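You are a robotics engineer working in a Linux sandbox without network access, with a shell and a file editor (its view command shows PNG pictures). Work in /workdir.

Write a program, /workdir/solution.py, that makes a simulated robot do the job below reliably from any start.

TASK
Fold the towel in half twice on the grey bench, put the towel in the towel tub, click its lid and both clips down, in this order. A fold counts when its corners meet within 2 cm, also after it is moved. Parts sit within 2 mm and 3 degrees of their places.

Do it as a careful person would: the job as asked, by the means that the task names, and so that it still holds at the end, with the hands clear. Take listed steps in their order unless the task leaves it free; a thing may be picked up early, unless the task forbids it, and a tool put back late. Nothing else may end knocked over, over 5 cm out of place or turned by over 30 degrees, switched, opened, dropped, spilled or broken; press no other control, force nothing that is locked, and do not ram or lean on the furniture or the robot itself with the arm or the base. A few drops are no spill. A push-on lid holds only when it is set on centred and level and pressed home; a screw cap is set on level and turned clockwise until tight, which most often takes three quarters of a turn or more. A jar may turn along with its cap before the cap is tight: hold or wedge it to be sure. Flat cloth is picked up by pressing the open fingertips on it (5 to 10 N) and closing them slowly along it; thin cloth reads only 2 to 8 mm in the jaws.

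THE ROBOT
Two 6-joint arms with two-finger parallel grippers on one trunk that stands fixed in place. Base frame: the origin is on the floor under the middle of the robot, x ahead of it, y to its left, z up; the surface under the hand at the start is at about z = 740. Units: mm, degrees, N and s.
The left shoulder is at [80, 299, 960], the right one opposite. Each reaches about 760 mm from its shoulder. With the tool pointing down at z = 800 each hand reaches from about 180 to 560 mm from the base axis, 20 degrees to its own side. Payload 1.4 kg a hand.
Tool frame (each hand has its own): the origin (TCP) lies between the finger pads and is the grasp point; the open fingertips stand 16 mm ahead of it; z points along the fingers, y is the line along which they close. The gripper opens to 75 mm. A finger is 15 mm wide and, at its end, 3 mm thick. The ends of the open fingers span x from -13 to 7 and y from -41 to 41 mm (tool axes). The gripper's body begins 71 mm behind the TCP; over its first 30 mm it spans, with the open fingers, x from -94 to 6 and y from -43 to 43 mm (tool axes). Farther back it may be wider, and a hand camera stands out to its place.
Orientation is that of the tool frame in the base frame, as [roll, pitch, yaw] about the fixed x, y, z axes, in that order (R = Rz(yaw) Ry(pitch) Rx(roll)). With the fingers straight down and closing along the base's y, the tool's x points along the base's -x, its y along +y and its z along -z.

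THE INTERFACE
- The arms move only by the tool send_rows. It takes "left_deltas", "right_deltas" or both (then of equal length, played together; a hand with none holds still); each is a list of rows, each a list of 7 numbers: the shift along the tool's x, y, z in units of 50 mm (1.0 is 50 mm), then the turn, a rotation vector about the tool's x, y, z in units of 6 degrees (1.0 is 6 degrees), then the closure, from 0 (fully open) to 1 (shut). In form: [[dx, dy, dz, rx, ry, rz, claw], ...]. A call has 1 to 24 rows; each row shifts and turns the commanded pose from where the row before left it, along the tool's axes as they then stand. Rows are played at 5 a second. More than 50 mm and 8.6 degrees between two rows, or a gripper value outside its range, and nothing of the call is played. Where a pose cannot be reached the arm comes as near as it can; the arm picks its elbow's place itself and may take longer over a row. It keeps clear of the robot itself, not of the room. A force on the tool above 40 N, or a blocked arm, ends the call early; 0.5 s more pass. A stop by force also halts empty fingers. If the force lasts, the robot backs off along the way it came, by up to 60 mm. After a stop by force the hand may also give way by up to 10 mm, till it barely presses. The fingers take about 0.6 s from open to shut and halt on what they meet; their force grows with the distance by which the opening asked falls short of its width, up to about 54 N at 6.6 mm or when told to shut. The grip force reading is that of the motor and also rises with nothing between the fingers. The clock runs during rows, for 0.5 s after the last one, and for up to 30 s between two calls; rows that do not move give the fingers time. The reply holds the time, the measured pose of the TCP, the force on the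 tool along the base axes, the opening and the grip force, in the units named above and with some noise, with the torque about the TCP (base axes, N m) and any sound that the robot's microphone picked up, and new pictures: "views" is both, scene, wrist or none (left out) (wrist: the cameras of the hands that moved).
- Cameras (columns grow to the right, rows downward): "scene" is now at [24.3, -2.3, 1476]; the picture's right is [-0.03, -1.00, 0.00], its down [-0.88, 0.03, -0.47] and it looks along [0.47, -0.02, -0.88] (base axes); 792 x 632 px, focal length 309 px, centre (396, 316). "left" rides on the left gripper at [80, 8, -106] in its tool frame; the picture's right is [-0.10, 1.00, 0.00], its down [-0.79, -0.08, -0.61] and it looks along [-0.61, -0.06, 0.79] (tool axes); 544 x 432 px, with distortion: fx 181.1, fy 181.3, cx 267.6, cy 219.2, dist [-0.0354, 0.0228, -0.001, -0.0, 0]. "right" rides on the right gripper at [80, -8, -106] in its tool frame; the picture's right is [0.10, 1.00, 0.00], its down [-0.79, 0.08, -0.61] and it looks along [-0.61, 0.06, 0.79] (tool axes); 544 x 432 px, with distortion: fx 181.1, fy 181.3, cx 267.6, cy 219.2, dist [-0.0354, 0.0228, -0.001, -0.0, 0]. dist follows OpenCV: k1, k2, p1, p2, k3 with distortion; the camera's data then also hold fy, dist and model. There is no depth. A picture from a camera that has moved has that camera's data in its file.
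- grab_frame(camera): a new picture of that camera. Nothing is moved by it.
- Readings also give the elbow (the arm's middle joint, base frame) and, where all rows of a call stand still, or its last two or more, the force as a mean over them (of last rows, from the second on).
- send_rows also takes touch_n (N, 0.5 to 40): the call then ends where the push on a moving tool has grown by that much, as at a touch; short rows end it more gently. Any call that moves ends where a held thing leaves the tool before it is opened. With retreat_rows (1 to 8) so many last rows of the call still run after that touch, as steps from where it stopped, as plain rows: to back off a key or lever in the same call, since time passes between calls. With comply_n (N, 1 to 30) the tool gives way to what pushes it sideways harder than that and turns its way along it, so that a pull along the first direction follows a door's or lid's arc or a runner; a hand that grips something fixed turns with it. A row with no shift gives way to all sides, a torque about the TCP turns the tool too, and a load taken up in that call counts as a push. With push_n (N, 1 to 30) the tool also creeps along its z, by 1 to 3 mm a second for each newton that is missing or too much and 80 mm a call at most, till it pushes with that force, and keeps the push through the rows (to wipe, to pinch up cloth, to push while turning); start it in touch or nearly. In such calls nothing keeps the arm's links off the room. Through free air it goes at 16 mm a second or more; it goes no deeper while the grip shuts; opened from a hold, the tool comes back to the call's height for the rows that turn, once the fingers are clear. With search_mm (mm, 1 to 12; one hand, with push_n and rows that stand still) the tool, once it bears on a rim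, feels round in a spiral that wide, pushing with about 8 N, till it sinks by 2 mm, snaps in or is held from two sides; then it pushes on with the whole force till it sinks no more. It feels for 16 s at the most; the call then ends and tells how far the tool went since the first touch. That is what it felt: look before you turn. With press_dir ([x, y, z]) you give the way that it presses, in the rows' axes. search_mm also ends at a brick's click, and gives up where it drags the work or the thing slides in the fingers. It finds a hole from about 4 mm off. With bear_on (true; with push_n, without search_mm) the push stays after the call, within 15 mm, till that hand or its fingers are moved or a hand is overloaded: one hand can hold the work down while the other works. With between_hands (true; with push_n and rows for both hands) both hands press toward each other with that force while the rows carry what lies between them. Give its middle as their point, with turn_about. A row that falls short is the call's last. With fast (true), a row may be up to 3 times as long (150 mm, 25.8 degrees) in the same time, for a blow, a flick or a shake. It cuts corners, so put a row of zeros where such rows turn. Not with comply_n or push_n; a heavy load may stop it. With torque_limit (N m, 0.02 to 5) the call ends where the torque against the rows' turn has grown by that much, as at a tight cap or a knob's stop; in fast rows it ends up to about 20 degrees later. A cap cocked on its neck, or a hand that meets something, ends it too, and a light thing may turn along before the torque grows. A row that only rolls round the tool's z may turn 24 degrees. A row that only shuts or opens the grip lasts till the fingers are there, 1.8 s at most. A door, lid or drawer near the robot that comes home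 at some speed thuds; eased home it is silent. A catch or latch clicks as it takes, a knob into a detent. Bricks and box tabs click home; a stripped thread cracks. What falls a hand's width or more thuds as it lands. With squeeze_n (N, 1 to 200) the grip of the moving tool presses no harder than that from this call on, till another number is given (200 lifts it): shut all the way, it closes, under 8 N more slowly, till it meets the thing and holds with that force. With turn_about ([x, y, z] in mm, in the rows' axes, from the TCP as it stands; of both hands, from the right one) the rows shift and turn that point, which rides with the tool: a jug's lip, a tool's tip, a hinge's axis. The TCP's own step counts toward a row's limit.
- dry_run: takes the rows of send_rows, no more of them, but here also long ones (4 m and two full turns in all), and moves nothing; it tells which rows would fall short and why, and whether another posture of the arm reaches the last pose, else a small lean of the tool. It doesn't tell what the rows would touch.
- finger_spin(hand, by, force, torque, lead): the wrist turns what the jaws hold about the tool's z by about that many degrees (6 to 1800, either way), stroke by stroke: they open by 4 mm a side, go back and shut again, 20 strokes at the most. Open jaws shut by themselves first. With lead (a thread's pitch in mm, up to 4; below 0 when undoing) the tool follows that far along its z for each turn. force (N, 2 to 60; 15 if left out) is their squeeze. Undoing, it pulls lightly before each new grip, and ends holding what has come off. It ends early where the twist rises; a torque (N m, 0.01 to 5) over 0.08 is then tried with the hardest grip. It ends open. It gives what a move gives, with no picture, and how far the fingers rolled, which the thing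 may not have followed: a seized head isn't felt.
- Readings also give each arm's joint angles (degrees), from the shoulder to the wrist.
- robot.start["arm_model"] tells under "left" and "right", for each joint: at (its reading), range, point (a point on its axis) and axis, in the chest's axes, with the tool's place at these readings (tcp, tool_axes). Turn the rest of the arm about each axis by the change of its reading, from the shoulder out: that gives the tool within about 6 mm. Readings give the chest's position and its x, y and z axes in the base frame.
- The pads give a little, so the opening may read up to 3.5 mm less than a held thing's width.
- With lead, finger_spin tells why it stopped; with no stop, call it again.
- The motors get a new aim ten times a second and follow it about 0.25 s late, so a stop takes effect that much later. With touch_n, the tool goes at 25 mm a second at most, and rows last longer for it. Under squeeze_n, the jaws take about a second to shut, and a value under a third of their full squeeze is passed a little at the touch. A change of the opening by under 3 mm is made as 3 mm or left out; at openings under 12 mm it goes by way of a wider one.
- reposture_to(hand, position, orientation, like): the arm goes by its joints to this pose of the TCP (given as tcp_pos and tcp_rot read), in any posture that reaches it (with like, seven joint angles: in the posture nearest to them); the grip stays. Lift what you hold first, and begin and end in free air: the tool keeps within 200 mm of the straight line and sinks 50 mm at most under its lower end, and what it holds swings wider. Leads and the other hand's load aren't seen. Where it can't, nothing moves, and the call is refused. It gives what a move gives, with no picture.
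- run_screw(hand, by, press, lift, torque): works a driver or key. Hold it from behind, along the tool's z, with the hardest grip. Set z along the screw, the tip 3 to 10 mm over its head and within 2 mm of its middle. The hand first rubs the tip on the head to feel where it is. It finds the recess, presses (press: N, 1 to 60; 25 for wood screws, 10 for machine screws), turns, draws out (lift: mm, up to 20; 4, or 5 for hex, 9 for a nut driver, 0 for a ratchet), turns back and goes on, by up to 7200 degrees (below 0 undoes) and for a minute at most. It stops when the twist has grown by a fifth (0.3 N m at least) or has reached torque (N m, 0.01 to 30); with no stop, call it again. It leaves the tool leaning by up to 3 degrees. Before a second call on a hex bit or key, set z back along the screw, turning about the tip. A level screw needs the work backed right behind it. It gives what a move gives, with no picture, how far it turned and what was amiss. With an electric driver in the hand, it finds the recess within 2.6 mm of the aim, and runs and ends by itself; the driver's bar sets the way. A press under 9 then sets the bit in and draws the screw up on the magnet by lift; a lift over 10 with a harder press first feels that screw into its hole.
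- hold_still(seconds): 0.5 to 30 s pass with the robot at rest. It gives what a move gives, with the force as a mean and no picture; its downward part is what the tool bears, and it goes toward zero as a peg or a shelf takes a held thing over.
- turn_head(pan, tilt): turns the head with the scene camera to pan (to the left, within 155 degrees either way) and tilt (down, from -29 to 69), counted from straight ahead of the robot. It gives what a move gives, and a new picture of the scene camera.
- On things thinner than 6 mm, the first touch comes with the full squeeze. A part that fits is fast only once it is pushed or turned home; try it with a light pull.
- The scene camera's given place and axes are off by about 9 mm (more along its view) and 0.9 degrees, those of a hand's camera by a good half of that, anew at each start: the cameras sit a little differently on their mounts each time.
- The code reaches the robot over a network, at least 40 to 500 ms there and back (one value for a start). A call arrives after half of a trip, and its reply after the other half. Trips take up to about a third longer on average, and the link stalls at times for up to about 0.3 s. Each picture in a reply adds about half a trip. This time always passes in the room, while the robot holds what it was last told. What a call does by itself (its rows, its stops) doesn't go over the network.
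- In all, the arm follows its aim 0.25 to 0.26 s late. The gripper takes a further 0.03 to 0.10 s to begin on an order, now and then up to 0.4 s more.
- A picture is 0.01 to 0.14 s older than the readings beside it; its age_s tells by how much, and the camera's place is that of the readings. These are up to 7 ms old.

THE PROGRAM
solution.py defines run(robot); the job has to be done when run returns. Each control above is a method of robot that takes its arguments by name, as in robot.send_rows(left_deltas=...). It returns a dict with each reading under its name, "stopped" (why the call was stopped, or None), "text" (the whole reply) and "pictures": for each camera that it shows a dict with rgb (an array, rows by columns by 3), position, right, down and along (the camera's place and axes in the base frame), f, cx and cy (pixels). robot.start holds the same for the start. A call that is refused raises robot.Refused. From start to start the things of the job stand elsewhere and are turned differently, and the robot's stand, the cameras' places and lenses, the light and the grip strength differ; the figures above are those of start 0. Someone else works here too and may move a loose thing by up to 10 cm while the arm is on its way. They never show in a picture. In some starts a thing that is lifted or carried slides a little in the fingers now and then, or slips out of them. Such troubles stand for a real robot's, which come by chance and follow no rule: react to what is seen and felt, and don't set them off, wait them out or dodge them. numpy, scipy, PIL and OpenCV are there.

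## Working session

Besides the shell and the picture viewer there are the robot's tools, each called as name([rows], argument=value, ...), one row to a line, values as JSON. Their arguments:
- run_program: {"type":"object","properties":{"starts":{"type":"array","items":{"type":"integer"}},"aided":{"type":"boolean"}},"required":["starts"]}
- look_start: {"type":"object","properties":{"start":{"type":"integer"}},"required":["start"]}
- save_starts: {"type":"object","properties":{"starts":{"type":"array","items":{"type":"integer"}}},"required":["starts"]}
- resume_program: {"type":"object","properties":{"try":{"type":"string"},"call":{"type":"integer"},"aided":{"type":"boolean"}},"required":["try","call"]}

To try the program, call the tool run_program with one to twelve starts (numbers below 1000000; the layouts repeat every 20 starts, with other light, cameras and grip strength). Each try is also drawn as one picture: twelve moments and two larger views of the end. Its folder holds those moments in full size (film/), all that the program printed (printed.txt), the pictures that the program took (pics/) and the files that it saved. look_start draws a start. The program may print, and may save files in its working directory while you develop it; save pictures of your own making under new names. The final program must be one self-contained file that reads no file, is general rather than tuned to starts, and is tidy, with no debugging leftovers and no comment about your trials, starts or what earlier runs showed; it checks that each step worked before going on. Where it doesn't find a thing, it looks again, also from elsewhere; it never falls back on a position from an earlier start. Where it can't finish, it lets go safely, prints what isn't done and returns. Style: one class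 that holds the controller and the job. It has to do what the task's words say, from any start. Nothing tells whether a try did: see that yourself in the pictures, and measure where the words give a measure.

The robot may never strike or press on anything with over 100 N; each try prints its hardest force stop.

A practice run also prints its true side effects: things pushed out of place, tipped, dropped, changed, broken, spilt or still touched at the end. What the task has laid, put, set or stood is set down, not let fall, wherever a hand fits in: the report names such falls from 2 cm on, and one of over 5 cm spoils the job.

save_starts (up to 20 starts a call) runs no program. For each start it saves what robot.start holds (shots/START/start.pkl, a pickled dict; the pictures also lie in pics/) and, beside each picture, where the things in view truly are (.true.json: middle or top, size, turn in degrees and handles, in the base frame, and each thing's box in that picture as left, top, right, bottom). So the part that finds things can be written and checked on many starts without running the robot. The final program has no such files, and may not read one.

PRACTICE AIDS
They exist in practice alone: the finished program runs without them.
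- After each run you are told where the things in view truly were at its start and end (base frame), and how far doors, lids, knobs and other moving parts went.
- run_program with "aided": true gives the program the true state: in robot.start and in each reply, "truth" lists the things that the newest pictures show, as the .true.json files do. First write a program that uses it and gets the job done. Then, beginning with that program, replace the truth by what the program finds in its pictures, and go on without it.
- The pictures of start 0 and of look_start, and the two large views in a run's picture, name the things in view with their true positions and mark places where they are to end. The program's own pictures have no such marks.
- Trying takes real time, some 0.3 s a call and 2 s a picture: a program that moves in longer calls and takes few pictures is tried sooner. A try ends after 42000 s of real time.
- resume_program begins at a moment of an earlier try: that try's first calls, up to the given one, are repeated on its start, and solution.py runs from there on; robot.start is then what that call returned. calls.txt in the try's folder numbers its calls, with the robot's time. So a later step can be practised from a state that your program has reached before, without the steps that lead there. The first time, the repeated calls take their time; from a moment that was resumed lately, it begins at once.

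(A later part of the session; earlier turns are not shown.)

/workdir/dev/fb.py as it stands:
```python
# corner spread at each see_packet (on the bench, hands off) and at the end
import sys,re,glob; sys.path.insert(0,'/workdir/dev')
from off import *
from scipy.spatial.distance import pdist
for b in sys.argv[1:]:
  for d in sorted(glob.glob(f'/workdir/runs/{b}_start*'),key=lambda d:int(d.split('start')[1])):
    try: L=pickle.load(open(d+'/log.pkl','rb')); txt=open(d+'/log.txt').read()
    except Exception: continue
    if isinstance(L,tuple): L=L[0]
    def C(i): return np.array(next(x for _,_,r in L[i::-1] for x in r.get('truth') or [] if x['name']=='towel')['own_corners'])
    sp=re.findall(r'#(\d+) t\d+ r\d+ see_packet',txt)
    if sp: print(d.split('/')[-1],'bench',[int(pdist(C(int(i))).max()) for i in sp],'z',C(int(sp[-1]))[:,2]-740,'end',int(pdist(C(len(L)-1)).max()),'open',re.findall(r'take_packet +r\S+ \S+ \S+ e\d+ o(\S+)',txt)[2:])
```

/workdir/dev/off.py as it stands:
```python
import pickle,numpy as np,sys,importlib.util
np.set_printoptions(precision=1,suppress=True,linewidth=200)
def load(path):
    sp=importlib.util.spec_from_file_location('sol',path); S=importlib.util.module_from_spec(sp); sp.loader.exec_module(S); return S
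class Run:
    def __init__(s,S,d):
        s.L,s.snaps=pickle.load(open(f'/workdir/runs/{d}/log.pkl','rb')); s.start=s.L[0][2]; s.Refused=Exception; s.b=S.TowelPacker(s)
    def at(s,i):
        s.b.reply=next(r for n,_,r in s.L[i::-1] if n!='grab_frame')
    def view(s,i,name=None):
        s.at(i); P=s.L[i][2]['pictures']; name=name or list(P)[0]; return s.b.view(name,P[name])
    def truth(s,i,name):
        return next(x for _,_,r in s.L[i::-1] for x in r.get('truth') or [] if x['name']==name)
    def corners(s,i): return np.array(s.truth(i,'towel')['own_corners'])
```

run_program(starts=[41,42,43,47,49,50,51,52,55,57,58,59], aided=true)

```text
start 41: the program ran to its end; ended at 261 s after 112 calls; force stops 0; side effects: none; picture: runs/020_start41/film.png
truly, at the start (base frame, mm): towel middle [389.0, -105.0, 742.0], its own corners [[247.0, -282.0, 743.0], [527.0, -281.0, 741.0], [538.0, 70.0, 741.0], [243.0, 71.0, 741.0]], 95% lying open; grey bench top [469.0, 350.0, 740.0], turned -90.0 degrees; towel tub top [600.0, 241.0, 744.0], turned -95.0 degrees; towel tub middle [600.0, 241.0, 769.0], turned -95.0 degrees; blue tub lid middle [337.0, 254.0, 758.0], turned -92.0 degrees; left tub clip middle [340.0, 386.0, 754.0], turned to 99.9 degrees (shut 0.0, open 100.0); right tub clip middle [333.0, 121.0, 754.0], turned to 99.9 degrees (shut 0.0, open 100.0); crumpled t-shirt middle [372.0, 545.0, 770.0], its own corners (two of the hem, then the upper outer ends) [[295.0, 565.0, 742.0], [361.0, 516.0, 744.0], [360.0, 459.0, 741.0], [317.0, 634.0, 741.0]], the middle of its top edge [471.0, 520.0, 749.0], 18% lying open
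truly, at the end (base frame, mm): grey bench top [469.0, 350.0, 740.0], turned -90.0 degrees; towel tub middle [599.0, 234.0, 769.0], turned -95.0 degrees; blue tub lid middle [599.0, 234.0, 808.0], turned -95.0 degrees; crumpled t-shirt middle [372.0, 545.0, 770.0], its own corners (two of the hem, then the upper outer ends) [[295.0, 565.0, 742.0], [361.0, 516.0, 744.0], [360.0, 459.0, 741.0], [317.0, 634.0, 741.0]], the middle of its top edge [471.0, 520.0, 749.0], 18% lying open; folded orange t-shirt middle [372.0, 835.0, 771.0], turned -89.0 degrees; folded orange t-shirt middle [381.0, 828.0, 750.0], turned -91.0 degrees; left tub clip middle [609.0, 354.0, 785.0], turned to -0.0 degrees (shut 0.0, open 100.0)
truly, parts that move: left tub clip turns from 0 (shut) to 100 (open) degrees: 99.9 at the start, -0 to 99.9 on the way, -0 at the end; right tub clip turns from 0 (shut) to 100 (open) degrees: 99.9 at the start, -0 to 99.9 on the way, -0 at the end
The towel lies folded in the tub, and the lid and both clips are down.

start 42: the program ran to its end; ended at 239 s after 113 calls; force stops 0; side effects: none; picture: runs/020_start42/film.png
truly, at the start (base frame, mm): towel middle [339.0, -205.0, 742.0], its own corners [[197.0, -382.0, 743.0], [477.0, -381.0, 741.0], [488.0, -30.0, 741.0], [193.0, -29.0, 741.0]], 95% lying open; grey bench top [419.0, 250.0, 740.0], turned -90.0 degrees; towel tub top [569.0, 120.0, 744.0], turned 92.0 degrees; towel tub middle [569.0, 120.0, 769.0], turned 92.0 degrees; blue tub lid middle [284.0, 181.0, 758.0], turned -87.0 degrees; right tub clip middle [290.0, 49.0, 754.0], turned to 99.9 degrees (shut 0.0, open 100.0); left tub clip middle [278.0, 313.0, 754.0], turned to 99.9 degrees (shut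 0.0, open 100.0); crumpled t-shirt middle [322.0, 445.0, 770.0], its own corners (two of the hem, then the upper outer ends) [[245.0, 465.0, 742.0], [311.0, 416.0, 744.0], [310.0, 359.0, 741.0], [267.0, 534.0, 741.0]], the middle of its top edge [421.0, 420.0, 749.0], 18% lying open
truly, at the end (base frame, mm): grey bench top [419.0, 250.0, 740.0], turned -90.0 degrees; towel tub middle [560.0, 109.0, 769.0], turned 91.0 degrees; blue tub lid middle [560.0, 109.0, 808.0], turned -89.0 degrees; crumpled t-shirt middle [322.0, 445.0, 770.0], its own corners (two of the hem, then the upper outer ends) [[245.0, 465.0, 742.0], [311.0, 416.0, 744.0], [310.0, 359.0, 741.0], [267.0, 534.0, 741.0]], the middle of its top edge [421.0, 420.0, 749.0], 18% lying open; folded orange t-shirt middle [322.0, 735.0, 771.0], turned -89.0 degrees; folded orange t-shirt middle [331.0, 728.0, 750.0], turned -91.0 degrees
truly, parts that move: right tub clip turns from 0 (shut) to 100 (open) degrees: 99.9 at the start, -0 to 99.9 on the way, -0 at the end; left tub clip turns from 0 (shut) to 100 (open) degrees: 99.9 at the start, -0 to 99.9 on the way, -0 at the end
The towel lies folded in the tub, and the lid and both clips are down.

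start 43: the program ran to its end; ended at 261 s after 117 calls; force stops 0; side effects: none; picture: runs/020_start43/film.png
truly, at the start (base frame, mm): towel middle [463.0, -212.0, 742.0], its own corners [[319.0, -388.0, 743.0], [600.0, -389.0, 741.0], [613.0, -38.0, 741.0], [318.0, -35.0, 741.0]], 95% lying open; grey bench top [519.0, 250.0, 740.0], turned -90.0 degrees; towel tub top [652.0, 154.0, 744.0], turned 69.0 degrees; towel tub middle [652.0, 154.0, 769.0], turned 69.0 degrees; blue tub lid middle [389.0, 155.0, 758.0], turned -90.0 degrees; crumpled t-shirt middle [422.0, 445.0, 770.0], its own corners (two of the hem, then the upper outer ends) [[345.0, 465.0, 742.0], [411.0, 416.0, 744.0], [410.0, 359.0, 741.0], [367.0, 534.0, 741.0]], the middle of its top edge [521.0, 420.0, 749.0], 18% lying open; left tub clip middle [389.0, 288.0, 754.0], turned to 99.9 degrees (shut 0.0, open 100.0); right tub clip middle [389.0, 22.0, 754.0], turned to 99.9 degrees (shut 0.0, open 100.0); folded orange t-shirt middle [422.0, 735.0, 771.0], turned -89.0 degrees; folded orange t-shirt middle [431.0, 728.0, 750.0], turned -91.0 degrees
truly, at the end (base frame, mm): grey bench top [519.0, 250.0, 740.0], turned -90.0 degrees; towel tub middle [650.0, 134.0, 769.0], turned 68.0 degrees; blue tub lid middle [650.0, 134.0, 808.0], turned -111.0 degrees; crumpled t-shirt middle [422.0, 445.0, 770.0], its own corners (two of the hem, then the upper outer ends) [[345.0, 465.0, 742.0], [411.0, 416.0, 744.0], [410.0, 359.0, 741.0], [367.0, 534.0, 741.0]], the middle of its top edge [521.0, 420.0, 749.0], 18% lying open; folded orange t-shirt middle [422.0, 735.0, 771.0], turned -89.0 degrees; folded orange t-shirt middle [431.0, 728.0, 750.0], turned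 -91.0 degrees
truly, parts that move: left tub clip turns from 0 (shut) to 100 (open) degrees: 99.9 at the start, -0 to 99.9 on the way, -0 at the end; right tub clip turns from 0 (shut) to 100 (open) degrees: 99.9 at the start, -0 to 99.9 on the way, -0 at the end; mailer front wall turns from 90 (shut) to 0 (open) degrees: 0 at the start, 0 to 0 on the way, 0 at the end
The towel lies folded in the tub, and the lid and both clips are down.

start 47: the program ran to its end; ended at 297 s after 120 calls; force stops 0; side effects: none; picture: runs/020_start47/film.png
truly, at the start (base frame, mm): towel middle [389.0, -155.0, 742.0], its own corners [[247.0, -332.0, 743.0], [527.0, -331.0, 741.0], [538.0, 20.0, 741.0], [243.0, 21.0, 741.0]], 95% lying open; grey bench top [469.0, 300.0, 740.0], turned -90.0 degrees; towel tub top [595.0, 138.0, 744.0], turned -3.0 degrees; towel tub middle [595.0, 138.0, 769.0], turned -3.0 degrees; blue tub lid middle [339.0, 156.0, 758.0], turned -94.0 degrees; right tub clip middle [331.0, 24.0, 754.0], turned to 99.9 degrees (shut 0.0, open 100.0); left tub clip middle [347.0, 289.0, 754.0], turned to 99.9 degrees (shut 0.0, open 100.0); crumpled t-shirt middle [372.0, 495.0, 770.0], its own corners (two of the hem, then the upper outer ends) [[295.0, 515.0, 742.0], [361.0, 466.0, 744.0], [360.0, 409.0, 741.0], [317.0, 584.0, 741.0]], the middle of its top edge [471.0, 470.0, 749.0], 18% lying open
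truly, at the end (base frame, mm): grey bench top [469.0, 300.0, 740.0], turned -90.0 degrees; towel tub middle [582.0, 139.0, 769.0], turned -3.0 degrees; blue tub lid middle [582.0, 139.0, 808.0], turned -3.0 degrees; crumpled t-shirt middle [372.0, 495.0, 770.0], its own corners (two of the hem, then the upper outer ends) [[295.0, 515.0, 742.0], [361.0, 466.0, 744.0], [360.0, 409.0, 741.0], [317.0, 584.0, 741.0]], the middle of its top edge [471.0, 470.0, 749.0], 18% lying open; folded orange t-shirt middle [372.0, 785.0, 771.0], turned -89.0 degrees; folded orange t-shirt middle [381.0, 778.0, 750.0], turned -91.0 degrees
truly, parts that move: right tub clip turns from 0 (shut) to 100 (open) degrees: 99.9 at the start, -0 to 99.9 on the way, -0 at the end; left tub clip turns from 0 (shut) to 100 (open) degrees: 99.9 at the start, -0 to 99.9 on the way, -0 at the end
The towel lies folded in the tub, and the lid and both clips are down.

start 49: the program ran to its end; ended at 286 s after 123 calls; force stops 1, the hardest at 40 N; side effects: none; picture: runs/020_start49/film.png
truly, at the start (base frame, mm): towel middle [477.0, -39.0, 742.0], its own corners [[327.0, -210.0, 743.0], [607.0, -221.0, 741.0], [634.0, 129.0, 741.0], [339.0, 143.0, 741.0]], 94% lying open; grey bench top [519.0, 400.0, 740.0], turned -90.0 degrees; towel tub top [657.0, 331.0, 744.0], turned -100.0 degrees; towel tub middle [657.0, 331.0, 769.0], turned -100.0 degrees; blue tub lid middle [384.0, 353.0, 758.0], turned -88.0 degrees; right tub clip middle [388.0, 221.0, 754.0], turned to 99.9 degrees (shut 0.0, open 100.0); left tub clip middle [380.0, 486.0, 754.0], turned to 99.9 degrees (shut 0.0, open 100.0); crumpled t-shirt middle [422.0, 595.0, 770.0], its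 own corners (two of the hem, then the upper outer ends) [[345.0, 615.0, 742.0], [411.0, 566.0, 744.0], [410.0, 509.0, 741.0], [367.0, 684.0, 741.0]], the middle of its top edge [521.0, 570.0, 749.0], 18% lying open
truly, at the end (base frame, mm): grey bench top [519.0, 400.0, 740.0], turned -90.0 degrees; towel tub middle [428.0, 78.0, 769.0], turned -91.0 degrees; blue tub lid middle [428.0, 78.0, 808.0], turned -91.0 degrees; crumpled t-shirt middle [422.0, 595.0, 770.0], its own corners (two of the hem, then the upper outer ends) [[345.0, 615.0, 742.0], [411.0, 566.0, 744.0], [410.0, 509.0, 741.0], [367.0, 684.0, 741.0]], the middle of its top edge [521.0, 570.0, 749.0], 18% lying open; folded orange t-shirt middle [422.0, 885.0, 771.0], turned -89.0 degrees; left tub clip middle [430.0, 198.0, 785.0], turned to -0.0 degrees (shut 0.0, open 100.0); folded orange t-shirt middle [431.0, 878.0, 750.0], turned -91.0 degrees
truly, parts that move: right tub clip turns from 0 (shut) to 100 (open) degrees: 99.9 at the start, -0 to 99.9 on the way, -0 at the end; left tub clip turns from 0 (shut) to 100 (open) degrees: 99.9 at the start, -0 to 99.9 on the way, -0 at the end; mailer front wall turns from 90 (shut) to 0 (open) degrees: 0 at the start, 0 to 0 on the way, 0 at the end
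Stopped: the arm was stopped: stopped in row 1 (right hand): the force on the tool passed its limit at 40 N (the readings are from after the stop); the commanded pose is now the measured one. Not done: click both clips down, slide the tub back.

start 50: the program ran to its end; ended at 292 s after 115 calls; force stops 0; side effects: none; picture: runs/020_start50/film.png
truly, at the start (base frame, mm): towel middle [401.0, -167.0, 742.0], its own corners [[258.0, -343.0, 743.0], [539.0, -343.0, 741.0], [550.0, 8.0, 741.0], [255.0, 10.0, 741.0]], 93% lying open; grey bench top [469.0, 300.0, 740.0], turned -90.0 degrees; towel tub top [584.0, 193.0, 744.0], turned 93.0 degrees; towel tub middle [584.0, 193.0, 769.0], turned 93.0 degrees; blue tub lid middle [340.0, 162.0, 758.0], turned -87.0 degrees; crumpled t-shirt middle [372.0, 495.0, 770.0], its own corners (two of the hem, then the upper outer ends) [[295.0, 515.0, 742.0], [361.0, 466.0, 744.0], [360.0, 409.0, 741.0], [317.0, 584.0, 741.0]], the middle of its top edge [471.0, 470.0, 749.0], 18% lying open; right tub clip middle [347.0, 30.0, 754.0], turned to 99.9 degrees (shut 0.0, open 100.0); left tub clip middle [334.0, 294.0, 754.0], turned to 99.9 degrees (shut 0.0, open 100.0); folded orange t-shirt middle [372.0, 785.0, 771.0], turned -89.0 degrees; folded orange t-shirt middle [381.0, 778.0, 750.0], turned -91.0 degrees
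truly, at the end (base frame, mm): grey bench top [469.0, 300.0, 740.0], turned -90.0 degrees; towel tub middle [572.0, 186.0, 769.0], turned 93.0 degrees; blue tub lid middle [572.0, 186.0, 808.0], turned -87.0 degrees; crumpled t-shirt middle [372.0, 495.0, 770.0], its own corners (two of the hem, then the upper outer ends) [[295.0, 515.0, 742.0], [361.0, 466.0, 744.0], [360.0, 409.0, 741.0], [317.0, 584.0, 741.0]], the middle of its top edge [471.0, 470.0, 749.0], 18% lying open; folded orange t-shirt middle [372.0, 785.0, 771.0], turned -89.0 degrees; folded orange t-shirt middle [381.0, 778.0, 750.0], turned -91.0 degrees; left tub clip middle [565.0, 306.0, 785.0], turned to -0.0 degrees (shut 0.0, open 100.0)
truly, parts that move: right tub clip turns from 0 (shut) to 100 (open) degrees: 99.9 at the start, -0 to 99.9 on the way, -0 at the end; left tub clip turns from 0 (shut) to 100 (open) degrees: 99.9 at the start, -0 to 99.9 on the way, -0 at the end
The towel lies folded in the tub, and the lid and both clips are down.

start 51: the program ran to its end; ended at 256 s after 116 calls; force stops 0; side effects: none; picture: runs/020_start51/film.png
truly, at the start (base frame, mm): towel middle [461.0, -158.0, 742.0], its own corners [[324.0, -340.0, 743.0], [605.0, -330.0, 741.0], [604.0, 22.0, 741.0], [309.0, 13.0, 741.0]], 94% lying open; grey bench top [519.0, 300.0, 740.0], turned -90.0 degrees; towel tub top [653.0, 190.0, 744.0], turned -9.0 degrees; towel tub middle [653.0, 190.0, 769.0], turned -9.0 degrees; blue tub lid middle [387.0, 178.0, 758.0], turned -91.0 degrees; crumpled t-shirt middle [422.0, 495.0, 770.0], its own corners (two of the hem, then the upper outer ends) [[345.0, 515.0, 742.0], [411.0, 466.0, 744.0], [410.0, 409.0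, 741.0], [367.0, 584.0, 741.0]], the middle of its top edge [521.0, 470.0, 749.0], 18% lying open; right tub clip middle [384.0, 46.0, 754.0], turned to 99.9 degrees (shut 0.0, open 100.0); left tub clip middle [389.0, 311.0, 754.0], turned to 99.9 degrees (shut 0.0, open 100.0); folded orange t-shirt middle [422.0, 785.0, 771.0], turned -89.0 degrees; folded orange t-shirt middle [431.0, 778.0, 750.0], turned -91.0 degrees
truly, at the end (base frame, mm): grey bench top [519.0, 300.0, 740.0], turned -90.0 degrees; towel tub middle [644.0, 173.0, 769.0], turned -10.0 degrees; blue tub lid middle [644.0, 173.0, 808.0], turned -10.0 degrees; crumpled t-shirt middle [422.0, 495.0, 770.0], its own corners (two of the hem, then the upper outer ends) [[345.0, 515.0, 742.0], [411.0, 466.0, 744.0], [410.0, 409.0, 741.0], [367.0, 584.0, 741.0]], the middle of its top edge [521.0, 470.0, 749.0], 18% lying open; folded orange t-shirt middle [422.0, 785.0, 771.0], turned -89.0 degrees; folded orange t-shirt middle [431.0, 778.0, 750.0], turned -91.0 degrees
truly, parts that move: right tub clip turns from 0 (shut) to 100 (open) degrees: 99.9 at the start, -0 to 99.9 on the way, -0 at the end; left tub clip turns from 0 (shut) to 100 (open) degrees: 99.9 at the start, -0 to 99.9 on the way, -0 at the end; mailer front wall turns from 90 (shut) to 0 (open) degrees: 0 at the start, 0 to 0 on the way, 0 at the end
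The towel lies folded in the tub, and the lid and both clips are down.

start 52: the program ran to its end; ended at 261 s after 116 calls; force stops 0; side effects: none; picture: runs/020_start52/film.png
truly, at the start (base frame, mm): towel middle [360.0, -105.0, 742.0], its own corners [[204.0, -270.0, 743.0], [483.0, -292.0, 741.0], [522.0, 57.0, 741.0], [228.0, 82.0, 741.0]], 94% lying open; grey bench top [469.0, 350.0, 740.0], turned -90.0 degrees; towel tub top [602.0, 313.0, 744.0], turned -81.0 degrees; towel tub middle [602.0, 313.0, 769.0], turned -81.0 degrees; blue tub lid middle [350.0, 229.0, 758.0], turned -92.0 degrees; left tub clip middle [355.0, 362.0, 754.0], turned to 99.9 degrees (shut 0.0, open 100.0); right tub clip middle [345.0, 97.0, 754.0], turned to 99.9 degrees (shut 0.0, open 100.0); crumpled t-shirt middle [372.0, 545.0, 770.0], its own corners (two of the hem, then the upper outer ends) [[295.0, 565.0, 742.0], [361.0, 516.0, 744.0], [360.0, 459.0, 741.0], [317.0, 634.0, 741.0]], the middle of its top edge [471.0, 520.0, 749.0], 18% lying open
truly, at the end (base frame, mm): grey bench top [469.0, 350.0, 740.0], turned -90.0 degrees; towel tub middle [582.0, 321.0, 769.0], turned -80.0 degrees; blue tub lid middle [582.0, 321.0, 808.0], turned -80.0 degrees; crumpled t-shirt middle [372.0, 545.0, 770.0], its own corners (two of the hem, then the upper outer ends) [[295.0, 565.0, 742.0], [361.0, 516.0, 744.0], [360.0, 459.0, 741.0], [317.0, 634.0, 741.0]], the middle of its top edge [471.0, 520.0, 749.0], 18% lying open; folded orange t-shirt middle [372.0, 835.0, 771.0], turned -89.0 degrees; folded orange t-shirt middle [381.0, 828.0, 750.0], turned -91.0 degrees; left tub clip middle [561.0, 440.0, 785.0], turned to -0.0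 degrees (shut 0.0, open 100.0)
truly, parts that move: left tub clip turns from 0 (shut) to 100 (open) degrees: 99.9 at the start, -0 to 99.9 on the way, -0 at the end; right tub clip turns from 0 (shut) to 100 (open) degrees: 99.9 at the start, -0 to 99.9 on the way, -0 at the end
The towel lies folded in the tub, and the lid and both clips are down.

start 55: the program ran to its end; ended at 265 s after 116 calls; force stops 0; side effects: none; picture: runs/020_start55/film.png
truly, at the start (base frame, mm): towel middle [518.0, -155.0, 742.0], its own corners [[375.0, -332.0, 743.0], [656.0, -332.0, 741.0], [667.0, 20.0, 741.0], [372.0, 21.0, 741.0]], 94% lying open; grey bench top [569.0, 300.0, 740.0], turned -90.0 degrees; towel tub top [696.0, 251.0, 744.0], turned 6.0 degrees; towel tub middle [696.0, 251.0, 769.0], turned 6.0 degrees; blue tub lid middle [429.0, 185.0, 758.0], turned -84.0 degrees; left tub clip middle [416.0, 316.0, 754.0], turned to 99.9 degrees (shut 0.0, open 100.0); right tub clip middle [442.0, 53.0, 754.0], turned to 99.9 degrees (shut 0.0, open 100.0); crumpled t-shirt middle [472.0, 495.0, 770.0], its own corners (two of the hem, then the upper outer ends) [[395.0, 515.0, 742.0], [461.0, 466.0, 744.0], [460.0, 409.0, 741.0], [417.0, 584.0, 741.0]], the middle of its top edge [571.0, 470.0, 749.0], 18% lying open
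truly, at the end (base frame, mm): grey bench top [569.0, 300.0, 740.0], turned -90.0 degrees; towel tub top [688.0, 247.0, 744.0], turned 6.0 degrees; towel tub middle [688.0, 247.0, 769.0], turned 6.0 degrees; blue tub lid middle [688.0, 247.0, 808.0], turned 6.0 degrees; crumpled t-shirt middle [472.0, 495.0, 770.0], its own corners (two of the hem, then the upper outer ends) [[395.0, 515.0, 742.0], [461.0, 466.0, 744.0], [460.0, 409.0, 741.0], [417.0, 584.0, 741.0]], the middle of its top edge [571.0, 470.0, 749.0], 18% lying open; folded orange t-shirt middle [472.0, 785.0, 771.0], turned -89.0 degrees; folded orange t-shirt middle [481.0, 778.0, 750.0], turned -91.0 degrees
truly, parts that move: left tub clip turns from 0 (shut) to 100 (open) degrees: 99.9 at the start, -0 to 99.9 on the way, -0 at the end; right tub clip turns from 0 (shut) to 100 (open) degrees: 99.9 at the start, -0 to 99.9 on the way, -0 at the end; mailer right front ear turns from 90 (shut) to 0 (open) degrees: -0 at the start, -0 to -0 on the way, -0 at the end; mailer front wall turns from 90 (shut) to 0 (open) degrees: 0 at the start, 0 to 0 on the way, 0 at the end
The towel lies folded in the tub, and the lid and both clips are down.

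start 57: the program ran to its end; ended at 154 s after 65 calls; force stops 0; side effects: none; picture: runs/020_start57/film.png
truly, at the start (base frame, mm): towel middle [428.0, -167.0, 742.0], its own corners [[268.0, -328.0, 743.0], [547.0, -357.0, 741.0], [594.0, -9.0, 741.0], [301.0, 23.0, 741.0]], 94% lying open; grey bench top [469.0, 250.0, 740.0], turned -90.0 degrees; towel tub top [607.0, 186.0, 744.0], turned -84.0 degrees; towel tub middle [607.0, 186.0, 769.0], turned -84.0 degrees; blue tub lid middle [346.0, 156.0, 758.0], turned -89.0 degrees; crumpled t-shirt middle [372.0, 445.0, 770.0], its own corners (two of the hem, then the upper outer ends) [[295.0, 465.0, 742.0], [361.0, 416.0, 744.0], [360.0, 359.0, 741.0], [317.0, 534.0, 741.0]], the middle of its top edge [471.0, 420.0, 749.0], 18% lying open; right tub clip middle [349.0, 23.0, 754.0], turned to 99.9 degrees (shut 0.0, open 100.0); left tub clip middle [343.0, 288.0, 754.0], turned to 99.9 degrees (shut 0.0, open 100.0); folded orange t-shirt middle [372.0, 735.0, 771.0], turned -89.0 degrees; folded orange t-shirt middle [381.0, 728.0, 750.0], turned -91.0 degrees
truly, at the end (base frame, mm): towel middle [379.0, -83.0, 762.0], its own corners [[297.0, -80.0, 766.0], [317.0, -74.0, 772.0], [313.0, -65.0, 766.0], [313.0, -69.0, 767.0]], 11% lying open; grey bench top [469.0, 250.0, 740.0], turned -90.0 degrees; towel tub top [396.0, -137.0, 744.0], turned -89.0 degrees; towel tub middle [396.0, -137.0, 769.0], turned -89.0 degrees; blue tub lid middle [346.0, 156.0, 758.0], turned -89.0 degrees; crumpled t-shirt middle [372.0, 445.0, 770.0], its own corners (two of the hem, then the upper outer ends) [[295.0, 465.0, 742.0], [361.0, 416.0, 744.0], [360.0, 359.0, 741.0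], [317.0, 534.0, 741.0]], the middle of its top edge [471.0, 420.0, 749.0], 18% lying open; folded orange t-shirt middle [372.0, 735.0, 771.0], turned -89.0 degrees; folded orange t-shirt middle [381.0, 728.0, 750.0], turned -91.0 degrees; left tub clip middle [343.0, 288.0, 754.0], turned to 99.9 degrees (shut 0.0, open 100.0)
truly, parts that move: right tub clip turns from 0 (shut) to 100 (open) degrees: 99.9 at the start, 99.9 to 99.9 on the way, 99.9 at the end; left tub clip turns from 0 (shut) to 100 (open) degrees: 99.9 at the start, 99.9 to 99.9 on the way, 99.9 at the end
Stopped: the towel slipped from the fingers. Not done: put it in the tub, click the lid on, click both clips down, slide the tub back.

start 58: the program ran to its end; ended at 263 s after 124 calls; force stops 0; side effects: none; picture: runs/020_start58/film.png
truly, at the start (base frame, mm): towel middle [460.0, -4.0, 742.0], its own corners [[305.0, -170.0, 743.0], [585.0, -190.0, 741.0], [621.0, 160.0, 741.0], [327.0, 182.0, 741.0]], 94% lying open; grey bench top [519.0, 450.0, 740.0], turned -90.0 degrees; towel tub top [646.0, 409.0, 744.0], turned -101.0 degrees; towel tub middle [646.0, 409.0, 769.0], turned -101.0 degrees; blue tub lid middle [390.0, 349.0, 758.0], turned -89.0 degrees; right tub clip middle [392.0, 216.0, 754.0], turned to 99.9 degrees (shut 0.0, open 100.0); left tub clip middle [388.0, 482.0, 754.0], turned to 99.9 degrees (shut 0.0, open 100.0); crumpled t-shirt middle [422.0, 645.0, 770.0], its own corners (two of the hem, then the upper outer ends) [[345.0, 665.0, 742.0], [411.0, 616.0, 744.0], [410.0, 559.0, 741.0], [367.0, 734.0, 741.0]], the middle of its top edge [521.0, 620.0, 749.0], 18% lying open
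truly, at the end (base frame, mm): grey bench top [519.0, 450.0, 740.0], turned -90.0 degrees; towel tub middle [648.0, 410.0, 769.0], turned -101.0 degrees; blue tub lid middle [648.0, 410.0, 808.0], turned -101.0 degrees; crumpled t-shirt middle [422.0, 645.0, 770.0], its own corners (two of the hem, then the upper outer ends) [[345.0, 665.0, 742.0], [411.0, 616.0, 744.0], [410.0, 559.0, 741.0], [367.0, 734.0, 741.0]], the middle of its top edge [521.0, 620.0, 749.0], 18% lying open
truly, parts that move: right tub clip turns from 0 (shut) to 100 (open) degrees: 99.9 at the start, -0 to 99.9 on the way, -0 at the end; left tub clip turns from 0 (shut) to 100 (open) degrees: 99.9 at the start, -0 to 99.9 on the way, -0 at the end; mailer right front ear turns from 90 (shut) to 0 (open) degrees: -0 at the start, -0 to -0 on the way, -0 at the end; mailer front wall turns from 90 (shut) to 0 (open) degrees: 0 at the start, 0 to 0 on the way, 0 at the end
The towel lies folded in the tub, and the lid and both clips are down.

start 59: the program ran to its end; ended at 240 s after 114 calls; force stops 0; side effects: none; picture: runs/020_start59/film.png
truly, at the start (base frame, mm): towel middle [370.0, -190.0, 742.0], its own corners [[233.0, -372.0, 743.0], [513.0, -362.0, 741.0], [513.0, -11.0, 741.0], [218.0, -19.0, 741.0]], 94% lying open; grey bench top [469.0, 250.0, 740.0], turned -90.0 degrees; towel tub top [620.0, 154.0, 744.0], turned -92.0 degrees; towel tub middle [620.0, 154.0, 769.0], turned -92.0 degrees; blue tub lid middle [355.0, 149.0, 758.0], turned -92.0 degrees; right tub clip middle [351.0, 17.0, 754.0], turned to 99.9 degrees (shut 0.0, open 100.0); left tub clip middle [359.0, 282.0, 754.0], turned to 99.9 degrees (shut 0.0, open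 100.0); crumpled t-shirt middle [372.0, 445.0, 770.0], its own corners (two of the hem, then the upper outer ends) [[295.0, 465.0, 742.0], [361.0, 416.0, 744.0], [360.0, 359.0, 741.0], [317.0, 534.0, 741.0]], the middle of its top edge [471.0, 420.0, 749.0], 18% lying open
truly, at the end (base frame, mm): grey bench top [469.0, 250.0, 740.0], turned -90.0 degrees; towel tub middle [610.0, 154.0, 769.0], turned -92.0 degrees; blue tub lid middle [610.0, 154.0, 808.0], turned -92.0 degrees; crumpled t-shirt middle [372.0, 445.0, 770.0], its own corners (two of the hem, then the upper outer ends) [[295.0, 465.0, 742.0], [361.0, 416.0, 744.0], [360.0, 359.0, 741.0], [317.0, 534.0, 741.0]], the middle of its top edge [471.0, 420.0, 749.0], 18% lying open; folded orange t-shirt middle [372.0, 735.0, 771.0], turned -89.0 degrees; folded orange t-shirt middle [381.0, 728.0, 750.0], turned -91.0 degrees
truly, parts that move: right tub clip turns from 0 (shut) to 100 (open) degrees: 99.9 at the start, -0 to 99.9 on the way, -0 at the end; left tub clip turns from 0 (shut) to 100 (open) degrees: 99.9 at the start, -0 to 99.9 on the way, -0 at the end
The towel lies folded in the tub, and the lid and both clips are down.
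```

```bash
cd /workdir/dev; cp core.py core_020.py; cp job.py job_020.py; python3 fb.py 020; python3 f2.py 020
```

```text
020_start41 bench [15, 15] z [ 2. -2. 13.  5.] end 13 open ['4.8', '4.8', '4.8']
020_start42 bench [31, 18] z [ 0. -4. 13.  4.] end 14 open ['4.9', '4.8', '4.8']
020_start43 bench [16, 14] z [ 2. -2. 12.  4.] end 11 open ['4.8', '4.8', '4.8']
020_start47 bench [26, 21] z [ 2. -2. 17.  8.] end 19 open ['4.8', '4.8', '4.8']
020_start49 bench [33, 33] z [-2. -3.  4. -3.] end 30 open ['4.8', '4.5', '4.5']
020_start50 bench [19, 15] z [ 3. -2. 13.  5.] end 11 open ['4.7', '4.7', '4.7']
020_start51 bench [10, 9] z [ 3. -1.  8.  4.] end 13 open ['4.7', '4.7', '4.7']
020_start52 bench [45, 47] z [-1.  1.  5.  2.] end 41 open ['4.4', '4.1', '4.1']
020_start55 bench [12, 14] z [ 3. -1. 13.  4.] end 22 open ['4.8', '4.7', '4.7']
020_start57 bench [27, 31] z [  2. -14.   8.   6.] end 21 open ['14.7', '14.6', '14.1']
020_start58 bench [15, 15] z [ 3.  1. 16.  8.] end 19 open ['4.7', '4.7', '4.7']
020_start59 bench [16, 17] z [ 3. -2. 15.  5.] end 10 open ['4.8', '4.8', '4.8']
020 41 hem [17 13] x 74 moved [10  7  9] o 4.4 4.2 mid [31 31] end [24 22] [16 26] z 12 drag -28 res [7 1] [ 4 -1]
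020 42 hem [10  6] x 77 moved [10  5  8] o 4.8 4.6 mid [21 20] end [19 14] [14 23] z 9 drag -32 res [-13 -11] [ 0 -4]
020 43 hem [10  5] x 73 moved [9 5 7] o 4.8 4.4 mid [20 19] end [15 11] [14 24] z 12 drag -34 res [6 2] [ 0 -3]
020 47 hem [19 16] x 83 moved [8 5 8] o 4.2 4.0 mid [32 34] end [28 26] [12 17] z 12 drag -27 res [ 2 -1] [ 1 -5]
020 49 hem [-1 -5] x 86 moved [12  9 10] o 4.2 3.8 mid [28 29] end [20 17] [27 35] z 15 drag 0 res [4 0] [-13 -20]
020 50 hem [15 10] x 82 moved [ 8  9 11] o 4.4 4.2 mid [31 32] end [26 24] [16 22] z 10 drag -28 res [ 2 -2] [7 4]
020 51 hem [13  9] x 76 moved [10  8  9] o 4.7 4.3 mid [27 27] end [20 17] [15 23] z 12 drag -28 res [6 1] [ 2 -1]
020 52 hem [22 21] x 76 moved [10  7  8] o 4.8 4.4 mid [39 40] end [36 33] [20 24] z 11 drag -13 res [6 0] [5 3]
020 55 hem [24 20] x 79 moved [7 5 7] o 4.4 4.2 mid [36 36] end [29 25] [19 27] z 11 drag -30 res [ 4 -1] [4 1]
020 57 hem [21 18] x 68 moved [24  6 15] o 4.3 4.2 mid [19 20] end [11 10] [27 29] z 13 drag -9 res [21  7] [8 7]
020 58 hem [15  8] x 80 moved [12  7 10] o 4.2 3.9 mid [36 36] end [22 19] [41 47] z 11 drag -37 res [-2 -7] [4 3]
020 59 hem [18 13] x 75 moved [8 5 8] o 4.2 4.0 mid [31 33] end [27 27] [16 25] z 12 drag -1 res [7 0] [ 5 -3]
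```

```bash
cd /workdir && tail -32 runs/020_start57/log.txt | cut -c1-230; echo; tail -22 runs/020_start49/log.txt | cut -c1-230
```

```text
#36 t89 r655 see_packet  r(420 -282 113) e4 o75.0 | 
    see_packet ((327 485) (3.3 194))(158 190)
#38 t91 r664 slide_packet  r(403 -318 23.4) e3 o75.0 | 
#39 t95 r717 slide_packet  r(401 -350 27.6) e3 o75.0 | d 18 14 9 31 x22 c0(339 -425 742) c3(344 -418 746) top 762
#40 t97 r724 see_packet  r(428 -309 111) e2 o75.0 | 
    see_packet ((325 484) (-31 160))(159 191)
#42 t100 r732 park  l(260 560 240) e1 o74.9 | 
    refine (scene (tub) 0.51)(608 184 96)
    refine (scene (lid) 0.82)(345 154 0.00 -0.00 0.00 91)
#44 t106 r754 take_tub  l(571 233 132) e3 o44.8 | 
    refine (left (tub) 0.63)(609 183 96)
#46 t109 r766 take_tub  l(568 292 35) e1 o2.7 | tub(608 183 769 -84 0)
#47 t112 r780 take_packet  r(385 -444 4.0) e3 o75.0 | tub(609 182 769 -84 0)
#48 t115 r810 take_packet  r(385 -411 -0.46) e2 o23.0 | d 18 14 9 29 x22 c0(338 -424 747) c3(344 -417 748) top 762 tub(608 182 769 -84 0)
#49 t118 r835 take_packet  r(385 -409 3.6) e2 o14.7 | d 20 13 8 29 x20 c0(338 -421 756) c3(345 -416 758) top 762
#50 t119 r846 take_packet  r(385 -407 24.2) e1 o14.6 | d 21 16 9 35 x24 c0(337 -418 776) c3(343 -411 778) top 782 tub(608 182 769 -83 0)
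#51 t123 r889 take_packet  r(385 -317 247) e1 o14.1 | d 25 14 23 51 x42 c0(331 -304 1008) c3(340 -283 1003) top 1010
    take_packet (163 15.0)
#53 t131 r975 fetch_tub  l(366 -35 38) e14 o2.7 | d 27 15 23 53 x43 c0(331 -303 1008) c3(341 -282 1003) top 1009 tub(397 -137 769 -89 0)
#54 t133 r1000 release  l(353 -26.2 130) e6 o29.5 | tub(396 -137 769 -89 0)
    refine (left (tub) 0.51)(393 -144 90)
#56 t138 r1049 park  l(260 560 240) e0 o29.5 | d 27 15 23 53 x43 c0(331 -304 1008) c3(341 -283 1004) top 1009
    refine (scene (tub) 0.89)(392 -141 91)
   >> 58 ['stopped in row 13 (right hand): the held thing left the tool']
#59 t142 r1122 lay_packet LOST r(381 -87 248) e0 o0.7 | d 21 4 19 11 x21 c0(297 -80 766) c3(313 -69 767) top 823
    refine (scene (tub) 0.75)(392 -141 91)
PRINT Stopped: the towel slipped from the fingers. Not done: put it in the tub, click the lid on, click both clips down, slide the tub back.
#61 t145 r1144 release  l(260 559 313) e7 o75.0 | d 21 4 19 11 x21 c0(297 -80 766) c3(313 -69 767) top 824
#62 t147 r1151 park  l(259 560 241) e1 o75.0 | 
#63 t150 r1160 release  r(382 -88 323) e5 o75.0 | 
#64 t154 r1172 park  r(259 -560 242) e3 o75.0 | 
END d 21 4 19 11 x21 c0(297 -80 766) c3(313 -69 767) top 824 tub(396 -137 769 -89 0) lid(346 156 750 -89 0) clips 100 100

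#104 t237 r1988 close_clip  l(425 211 127) e1 o57.6 | 
#105 t243 r2012 close_clip  l(426 202 45) e6 o58.2 | lid-tub(0.00 0.00 0.50 0.00 0) clips 15 100
#106 t245 r2025 close_clip  l(426 200 46) e5 o52.5 | d 9 7 20 24 x29 c0(381 6.0 749) c3(361 7.0 746) top 764 lid-tub(0.00 0.00 0.50 0.00 0) clips 7 100
#107 t246 r2037 close_clip  l(426 200 47) e4 o46.7 | d 10 6 20 25 x29 c0(381 5.0 749) c3(361 7.0 746) top 764 lid-tub(0.00 0.00 0.50 0.00 0) clips 1 100
   >> 108 ['heard: click']
#108 t248 r2050 close_clip  l(426 201 48) e2 o39.7 | d 10 7 20 24 x29 c0(381 3.0 749) c3(361 5.0 746) top 764 tub(429 81 769 -91 0) lid-tub(-0.50 0.00 0.50 0.00 0) clips -0 100
#109 t252 r2075 close_clip  l(424 209 160) e9 o67.8 | d 10 7 20 25 x30 c0(380 -5.0 748) c3(360 -4.0 746) top 764 tub(428 73 769 -91 0) lid-tub(-0.50 0.00 0.00 0.00 0) clips -0 100
#110 t255 r2086 park  l(262 559 238) e3 o67.8 | 
#111 t260 r2101 close_clip  r(425 55 178) e4 o57.6 | 
    refine (right (lid) 0.55)(428 84 49 0.00 0.00 91)
#113 t262 r2110 close_clip  r(429 -32 130) e2 o57.6 | 
#114 t268 r2133 close_clip  r(427 -28.4 46) e9 o58.2 | lid-tub(-0.50 0.00 0.50 0.00 0) clips -0 27
#115 t269 r2146 close_clip  r(427 -26.0 48) e6 o50.9 | tub(428 72 769 -91 0) lid-tub(-0.50 0.00 0.50 0.00 0) clips -0 8
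#116 t271 r2159 close_clip  r(427 -24.1 49) e5 o45.4 | lid-tub(-0.50 0.00 0.50 0.00 0) clips -0 7
#117 t272 r2171 close_clip  r(427 -24.0 50) e4 o41.0 | lid-tub(-0.50 0.00 0.50 0.00 0) clips -0 2
   >> 118 ['heard: click', 'stopped in row 1 (right hand): the force on the tool passed its limit at 40 N (the readings are from after the stop); the commanded pose is now the me']
PRINT Stopped: the arm was stopped: stopped in row 1 (right hand): the force on the tool passed its limit at 40 N (the readings are from after the stop); the commanded pose is now the measured one. Not done: click both clips down,
#119 t276 r2189 release  l(262 558 313) e8 o74.6 | tub(428 78 769 -91 0) lid-tub(0.50 0.00 0.00 0.00 0) clips -0 -0
#120 t278 r2196 park  l(264 561 237) e5 o74.6 | 
#121 t281 r2207 release  r(428 -22.0 128) e8 o74.9 | 
#122 t286 r2221 park  r(262 -557 245) e7 o74.9 | 
END d 10 7 20 25 x30 c0(380 -5.0 748) c3(360 -4.0 746) top 764 tub(428 78 769 -91 0) lid-tub(0.50 0.00 0.00 0.00 0) clips -0 -0
```

```bash
cd /workdir/dev && cat fb.py; cat f2.py; cat c.py; cat pm.py
```

```text
# corner spread at each see_packet (on the bench, hands off) and at the end
import sys,re,glob; sys.path.insert(0,'/workdir/dev')
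from off import *
from scipy.spatial.distance import pdist
for b in sys.argv[1:]:
  for d in sorted(glob.glob(f'/workdir/runs/{b}_start*'),key=lambda d:int(d.split('start')[1])):
    try: L=pickle.load(open(d+'/log.pkl','rb')); txt=open(d+'/log.txt').read()
    except Exception: continue
    if isinstance(L,tuple): L=L[0]
    def C(i): return np.array(next(x for _,_,r in L[i::-1] for x in r.get('truth') or [] if x['name']=='towel')['own_corners'])
    sp=re.findall(r'#(\d+) t\d+ r\d+ see_packet',txt)
    if sp: print(d.split('/')[-1],'bench',[int(pdist(C(int(i))).max()) for i in sp],'z',C(int(sp[-1]))[:,2]-740,'end',int(pdist(C(len(L)-1)).max()),'open',re.findall(r'take_packet +r\S+ \S+ \S+ e\d+ o(\S+)',txt)[2:])
# second fold table; prints pm args
import sys,re,glob,pickle,numpy as np
np.set_printoptions(precision=0,suppress=True,linewidth=200)
A=[[],[],[]]
for b in sys.argv[1:]:
  for d in sorted(glob.glob(f'/workdir/runs/{b}_start*'),key=lambda d:int(d.split('start')[1])):
    L=pickle.load(open(d+'/log.pkl','rb'))[0]; txt=open(d+'/log.txt').read(); s=d.split('start')[1]
    def C(i): return np.array(next(x for _,_,r in L[i::-1] for x in r.get('truth') or [] if x['name']=='towel')['own_corners']).astype(int)
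    def F(n): return [(int(m[0]),np.array(m[1:4],float),float(m[4])) for m in re.findall(r'#(\d+) t\d+ r\d+ %s +r\((\S+) (\S+) (\S+)\) e\d+ o(\S+)'%n,txt)]
    sf=F('second_fold')
    if len(sf)<3: continue
    pr,pi=F('press')[-1],F('pinch')[-1]; a,b_,c=sf[-3:]; c0,c1,c2,c3,c4=[C(x[0]) for x in(pr,pi,a,b_,c)]
    print(b,s,'hem',c0[2:,1]-int(pr[1][1]),'x',int(pr[1][0])-c0[3,0],'moved',(c1-c0)[[0,2,3],1],'o',pi[2],a[2],'mid',c2[2:,1]-int(a[1][1]),'end',c3[2:,1]-int(b_[1][1]),c3[2:,2]-740,'z %.0f'%b_[1][2],'drag',(c4-c3)[0,1],'res',c4[2:,1]-c4[0,1],c4[2:,0]-c4[0,0])
    for k,x in enumerate((pi,a,c)): A[k].append(f'{b}/{s}:{x[0]}')
for k in range(3): open(f'/tmp/a{k}','w').write(' '.join(A[k]))
import sys; sys.path.insert(0,'/workdir/dev')
from off import *
import re
d=sys.argv[1]
S=load(f'/workdir/runs/{d}/solution.py'); R=Run(S,d)
for l in open(f'/workdir/runs/{d}/log.txt'):
    m=re.match(r'#(\d+) t\d+ r\d+ (\w+) (.*?)\|',l)
    if m and m[2] in sys.argv[2:]:
        i=int(m[1]); print(i,m[2],m[3], ' '.join(str(np.round(c-[0,0,740]).astype(int)) for c in R.corners(i)))
    if 'find_bench' in l or 'see_packet (' in l: print(l.strip())
# montage by call index: pm.py cols crop(l,t,r,b|-) scale run:idx[,idx..] ...   idx may be "name+k": k-th picture after ...
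import sys,pickle,numpy as np
from PIL import Image,ImageDraw
cols=int(sys.argv[1]); crop=None if sys.argv[2]=='-' else tuple(map(int,sys.argv[2].split(','))); sc=float(sys.argv[3]); ims=[]
for a in sys.argv[4:]:
    r,ix=a.split(':'); b,s=r.split('/'); L=pickle.load(open(f'/workdir/runs/{b}_start{s}/log.pkl','rb'))[0]
    for i in map(int,ix.split(',')):
        while not L[i][2].get('pictures'): i+=1
        n,p=list(L[i][2]['pictures'].items())[0]; im=Image.fromarray(np.uint8(p['rgb']))
        if n=='scene': im=im.crop((210,170,560,448)).resize((544,432),Image.BICUBIC)
        if crop: im=im.crop(crop) if n!='scene' else im.resize((crop[2]-crop[0],crop[3]-crop[1]))
        im=im.resize((int(im.width*sc),int(im.height*sc)),Image.BICUBIC); ImageDraw.Draw(im).text((3,3),f'{s} #{i} {n}',fill='red'); ims.append(im)
w,h=ims[0].size; W=Image.new('RGB',(w*cols,h*((len(ims)+cols-1)//cols)))
for i,im in enumerate(ims): W.paste(im,(i%cols*w,i//cols*h))
W.save('/workdir/pics/z.png')
```

```bash
cd /workdir && for s in 49 52; do echo == $s; awk '/first_fold/{f=1} f&&/lay_packet/{c++} f{print} c>=3{exit}' runs/020_start$s/log.txt | grep -v 'refine\|take_tub\|park\|fetch_tub\|release' | cut -c1-170; done
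```

```text
== 49
#33 t80 r750 first_fold  l(288 57 150) e5 o1.9 r(300 -202 168) e14 o2.2 | d 28 14 353 345 x356 c0(285 -253 774) c3(295 100 751) top 920
#34 t84 r799 first_fold  l(459 60 10.1) e3 o1.9 r(476 -201 33) e26 o2.2 | d 14 9 358 355 x362 c0(339 -262 742) c3(322 96 741) top 784
#35 t87 r817 first_fold  l(490 61 56) e5 o29.8 r(506 -200 81) e22 o30.1 | d 13 11 357 355 x362 c0(338 -262 742) c3(321 95 741) top 756
    towel_end (left (399 106 741))
    towel_end (right (421 -253 741))
#38 t92 r837 second_fold  l(301 330 177) e3 o74.9 | 
   >> 39 ['right hand out of reach: row 13 (row 13: joint 4 at its end (1 is at the shoulder); short by 15.0 mm and 6.0 degrees']
#40 t98 r850 pinch_hem  r(401 89 52) e1 o50.2 | 
#42 t102 r869 press  r(406 100 8.5) e8 o49.9 | d 13 10 357 354 x361 c0(338 -262 742) c3(320 95 741) top 756
#43 t106 r922 pinch  r(405 90 8.5) e12 o4.2 | d 13 11 355 353 x358 c0(335 -250 742) c3(326 105 741) top 760
    pinch_hem (((405 90 740) 28.7) 4.2)
#45 t112 r1013 second_fold  r(416 -111 109) e5 o3.8 | d 13 9 200 194 x198 c0(335 -250 742) c3(339 -82 852) top 863
#47 t116 r1085 second_fold  r(414 -199 15.2) e4 o3.8 | d 12 11 75 72 x75 c0(334 -250 742) c3(329 -182 775) top 775
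#48 t120 r1124 second_fold  r(415 -254 69) e3 o35.8 | d 13 9 20 26 x33 c0(333 -250 741) c3(313 -250 741) top 763
#49 t122 r1131 see_packet  r(431 -137 113) e3 o74.9 | 
    see_packet ((327 498) (-11.8 179))(170 191)
#51 t125 r1139 slide_packet  r(406 -168 24.3) e4 o74.9 | 
#52 t129 r1186 slide_packet  r(404 -190 28.8) e3 o74.9 | d 13 10 21 26 x33 c0(333 -273 738) c3(312 -273 737) top 758
#53 t131 r1192 see_packet  r(429 -162 112) e3 o74.9 | 
    see_packet ((326 495) (-31 158))(169 189)
#60 t147 r1254 take_packet  r(385 -282 5.8) e5 o74.9 | 
#61 t150 r1274 take_packet  r(385 -251 1.5) e2 o24.0 | 
#62 t153 r1329 take_packet  r(386 -249 8.1) e7 o4.8 | d 14 6 21 30 x35 c0(335 -272 749) c3(314 -272 752) top 761
#63 t154 r1357 take_packet  r(385 -247 26.4) e3 o4.5 | d 15 8 21 30 x35 c0(334 -270 770) c3(313 -270 771) top 780
#64 t159 r1423 take_packet  r(383 -153 244) e3 o4.5 | d 13 13 26 35 x37 c0(334 -161 997) c3(314 -143 996) top 1000 tub(656 328 769 -101 0)
    take_packet (161 15.0)
#72 t179 r1684 lay_packet  r(387 28.8 248) e3 o4.5 | d 13 9 25 31 x35 c0(346 16.0 998) c3(324 28.0 999) top 1002
#76 t187 r1763 lay_packet  r(394 -77 21.0) e9 o4.5 | d 14 12 20 32 x34 c0(352 -97 770) c3(332 -101 769) top 781
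#78 t191 r1792 lay_packet  r(389 -95 97) e4 o29.4 | d 9 6 21 25 x30 c0(350 -111 749) c3(329 -110 746) top 764 tub(396 -34 769 -90 0)
== 52
#20 t47 r316 first_fold  l(300 11.0 153) e2 o2.0 r(296 -266 154) e2 o2.0 | d 48 10 353 323 x356 c0(304 -304 759) c3(291 49 754) top 904
#21 t52 r383 first_fold  l(471 8.8 8.0) e3 o2.0 r(468 -268 9.7) e2 o2.0 | d 45 4 356 321 x358 c0(353 -310 742) c3(333 46 742) top 766
#22 t54 r410 first_fold  l(502 7.9 55) e5 o29.9 r(498 -269 59) e1 o29.9 | d 46 4 356 321 x357 c0(347 -308 742) c3(336 48 742) top 757
    towel_end (left (412 48 741))
    towel_end (right (414 -323 741))
#25 t59 r425 second_fold  l(302 331 181) e3 o75.1 | 
#26 t64 r437 pinch_hem  r(411 29.0 42) e9 o49.6 | 
#28 t67 r456 press  r(412 27.3 -0.48) e3 o49.6 | 
#29 t71 r503 pinch  r(410 21.7 -0.34) e6 o4.8 | d 43 4 354 320 x354 c0(346 -298 742) c3(345 56 741) top 766
    pinch_hem (((410 21.7 740) 26.4) 4.8)
#31 t77 r565 second_fold  r(413 -183 111) e4 o4.4 | d 43 5 191 164 x189 c0(346 -298 742) c3(354 -143 855) top 873
#33 t81 r602 second_fold  r(405 -270 11.4) e3 o4.4 | d 44 7 62 37 x64 c0(345 -295 742) c3(348 -237 764) top 780
#34 t84 r640 second_fold  r(405 -321 67) e3 o36.4 | d 45 6 3 38 x43 c0(345 -308 741) c3(348 -308 743) top 765
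#35 t87 r649 see_packet  r(426 -203 113) e3 o75.1 | 
    see_packet ((333 489) (-12.4 166))(156 179)
#37 t89 r656 slide_packet  r(409 -247 23.8) e4 o75.1 | 
#38 t92 r696 slide_packet  r(406 -254 27.7) e3 o75.1 | d 47 7 4 38 x44 c0(344 -318 739) c3(347 -317 742) top 765
#39 t94 r702 see_packet  r(434 -234 112) e3 o75.1 | 
    see_packet ((331 489) (-21.4 158))(158 179)
#46 t109 r752 take_packet  r(391 -344 3.2) e1 o75.1 | 
#47 t113 r773 take_packet  r(389 -313 -1.8) e3 o24.1 | d 47 7 3 38 x44 c0(344 -318 740) c3(347 -317 742) top 765
#48 t116 r812 take_packet  r(392 -314 4.8) e4 o4.4 | d 45 8 12 38 x43 c0(350 -325 745) c3(352 -320 756) top 764
#49 t117 r827 take_packet  r(392 -310 23.3) e2 o4.1 | d 45 9 17 42 x46 c0(348 -321 760) c3(347 -312 775) top 780
#50 t121 r878 take_packet  r(390 -219 244) e4 o4.1 | d 46 8 33 43 x47 c0(336 -222 1000) c3(337 -189 999) top 1000
    take_packet (163 15.0)
#58 t140 r1126 lay_packet  r(377 -12.4 248) e1 o4.1 | d 46 11 34 43 x46 c0(322 -35 1003) c3(315 -1.0 1006) top 1006
#62 t148 r1230 lay_packet  r(382 -121 20.1) e10 o4.4 | d 39 14 16 38 x39 c0(329 -140 769) c3(327 -126 777) top 780
#64 t152 r1267 lay_packet  r(375 -139 97) e3 o30.3 | d 41 6 7 31 x36 c0(328 -150 745) c3(326 -143 746) top 768 tub(388 -61 769 -89 0)
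```

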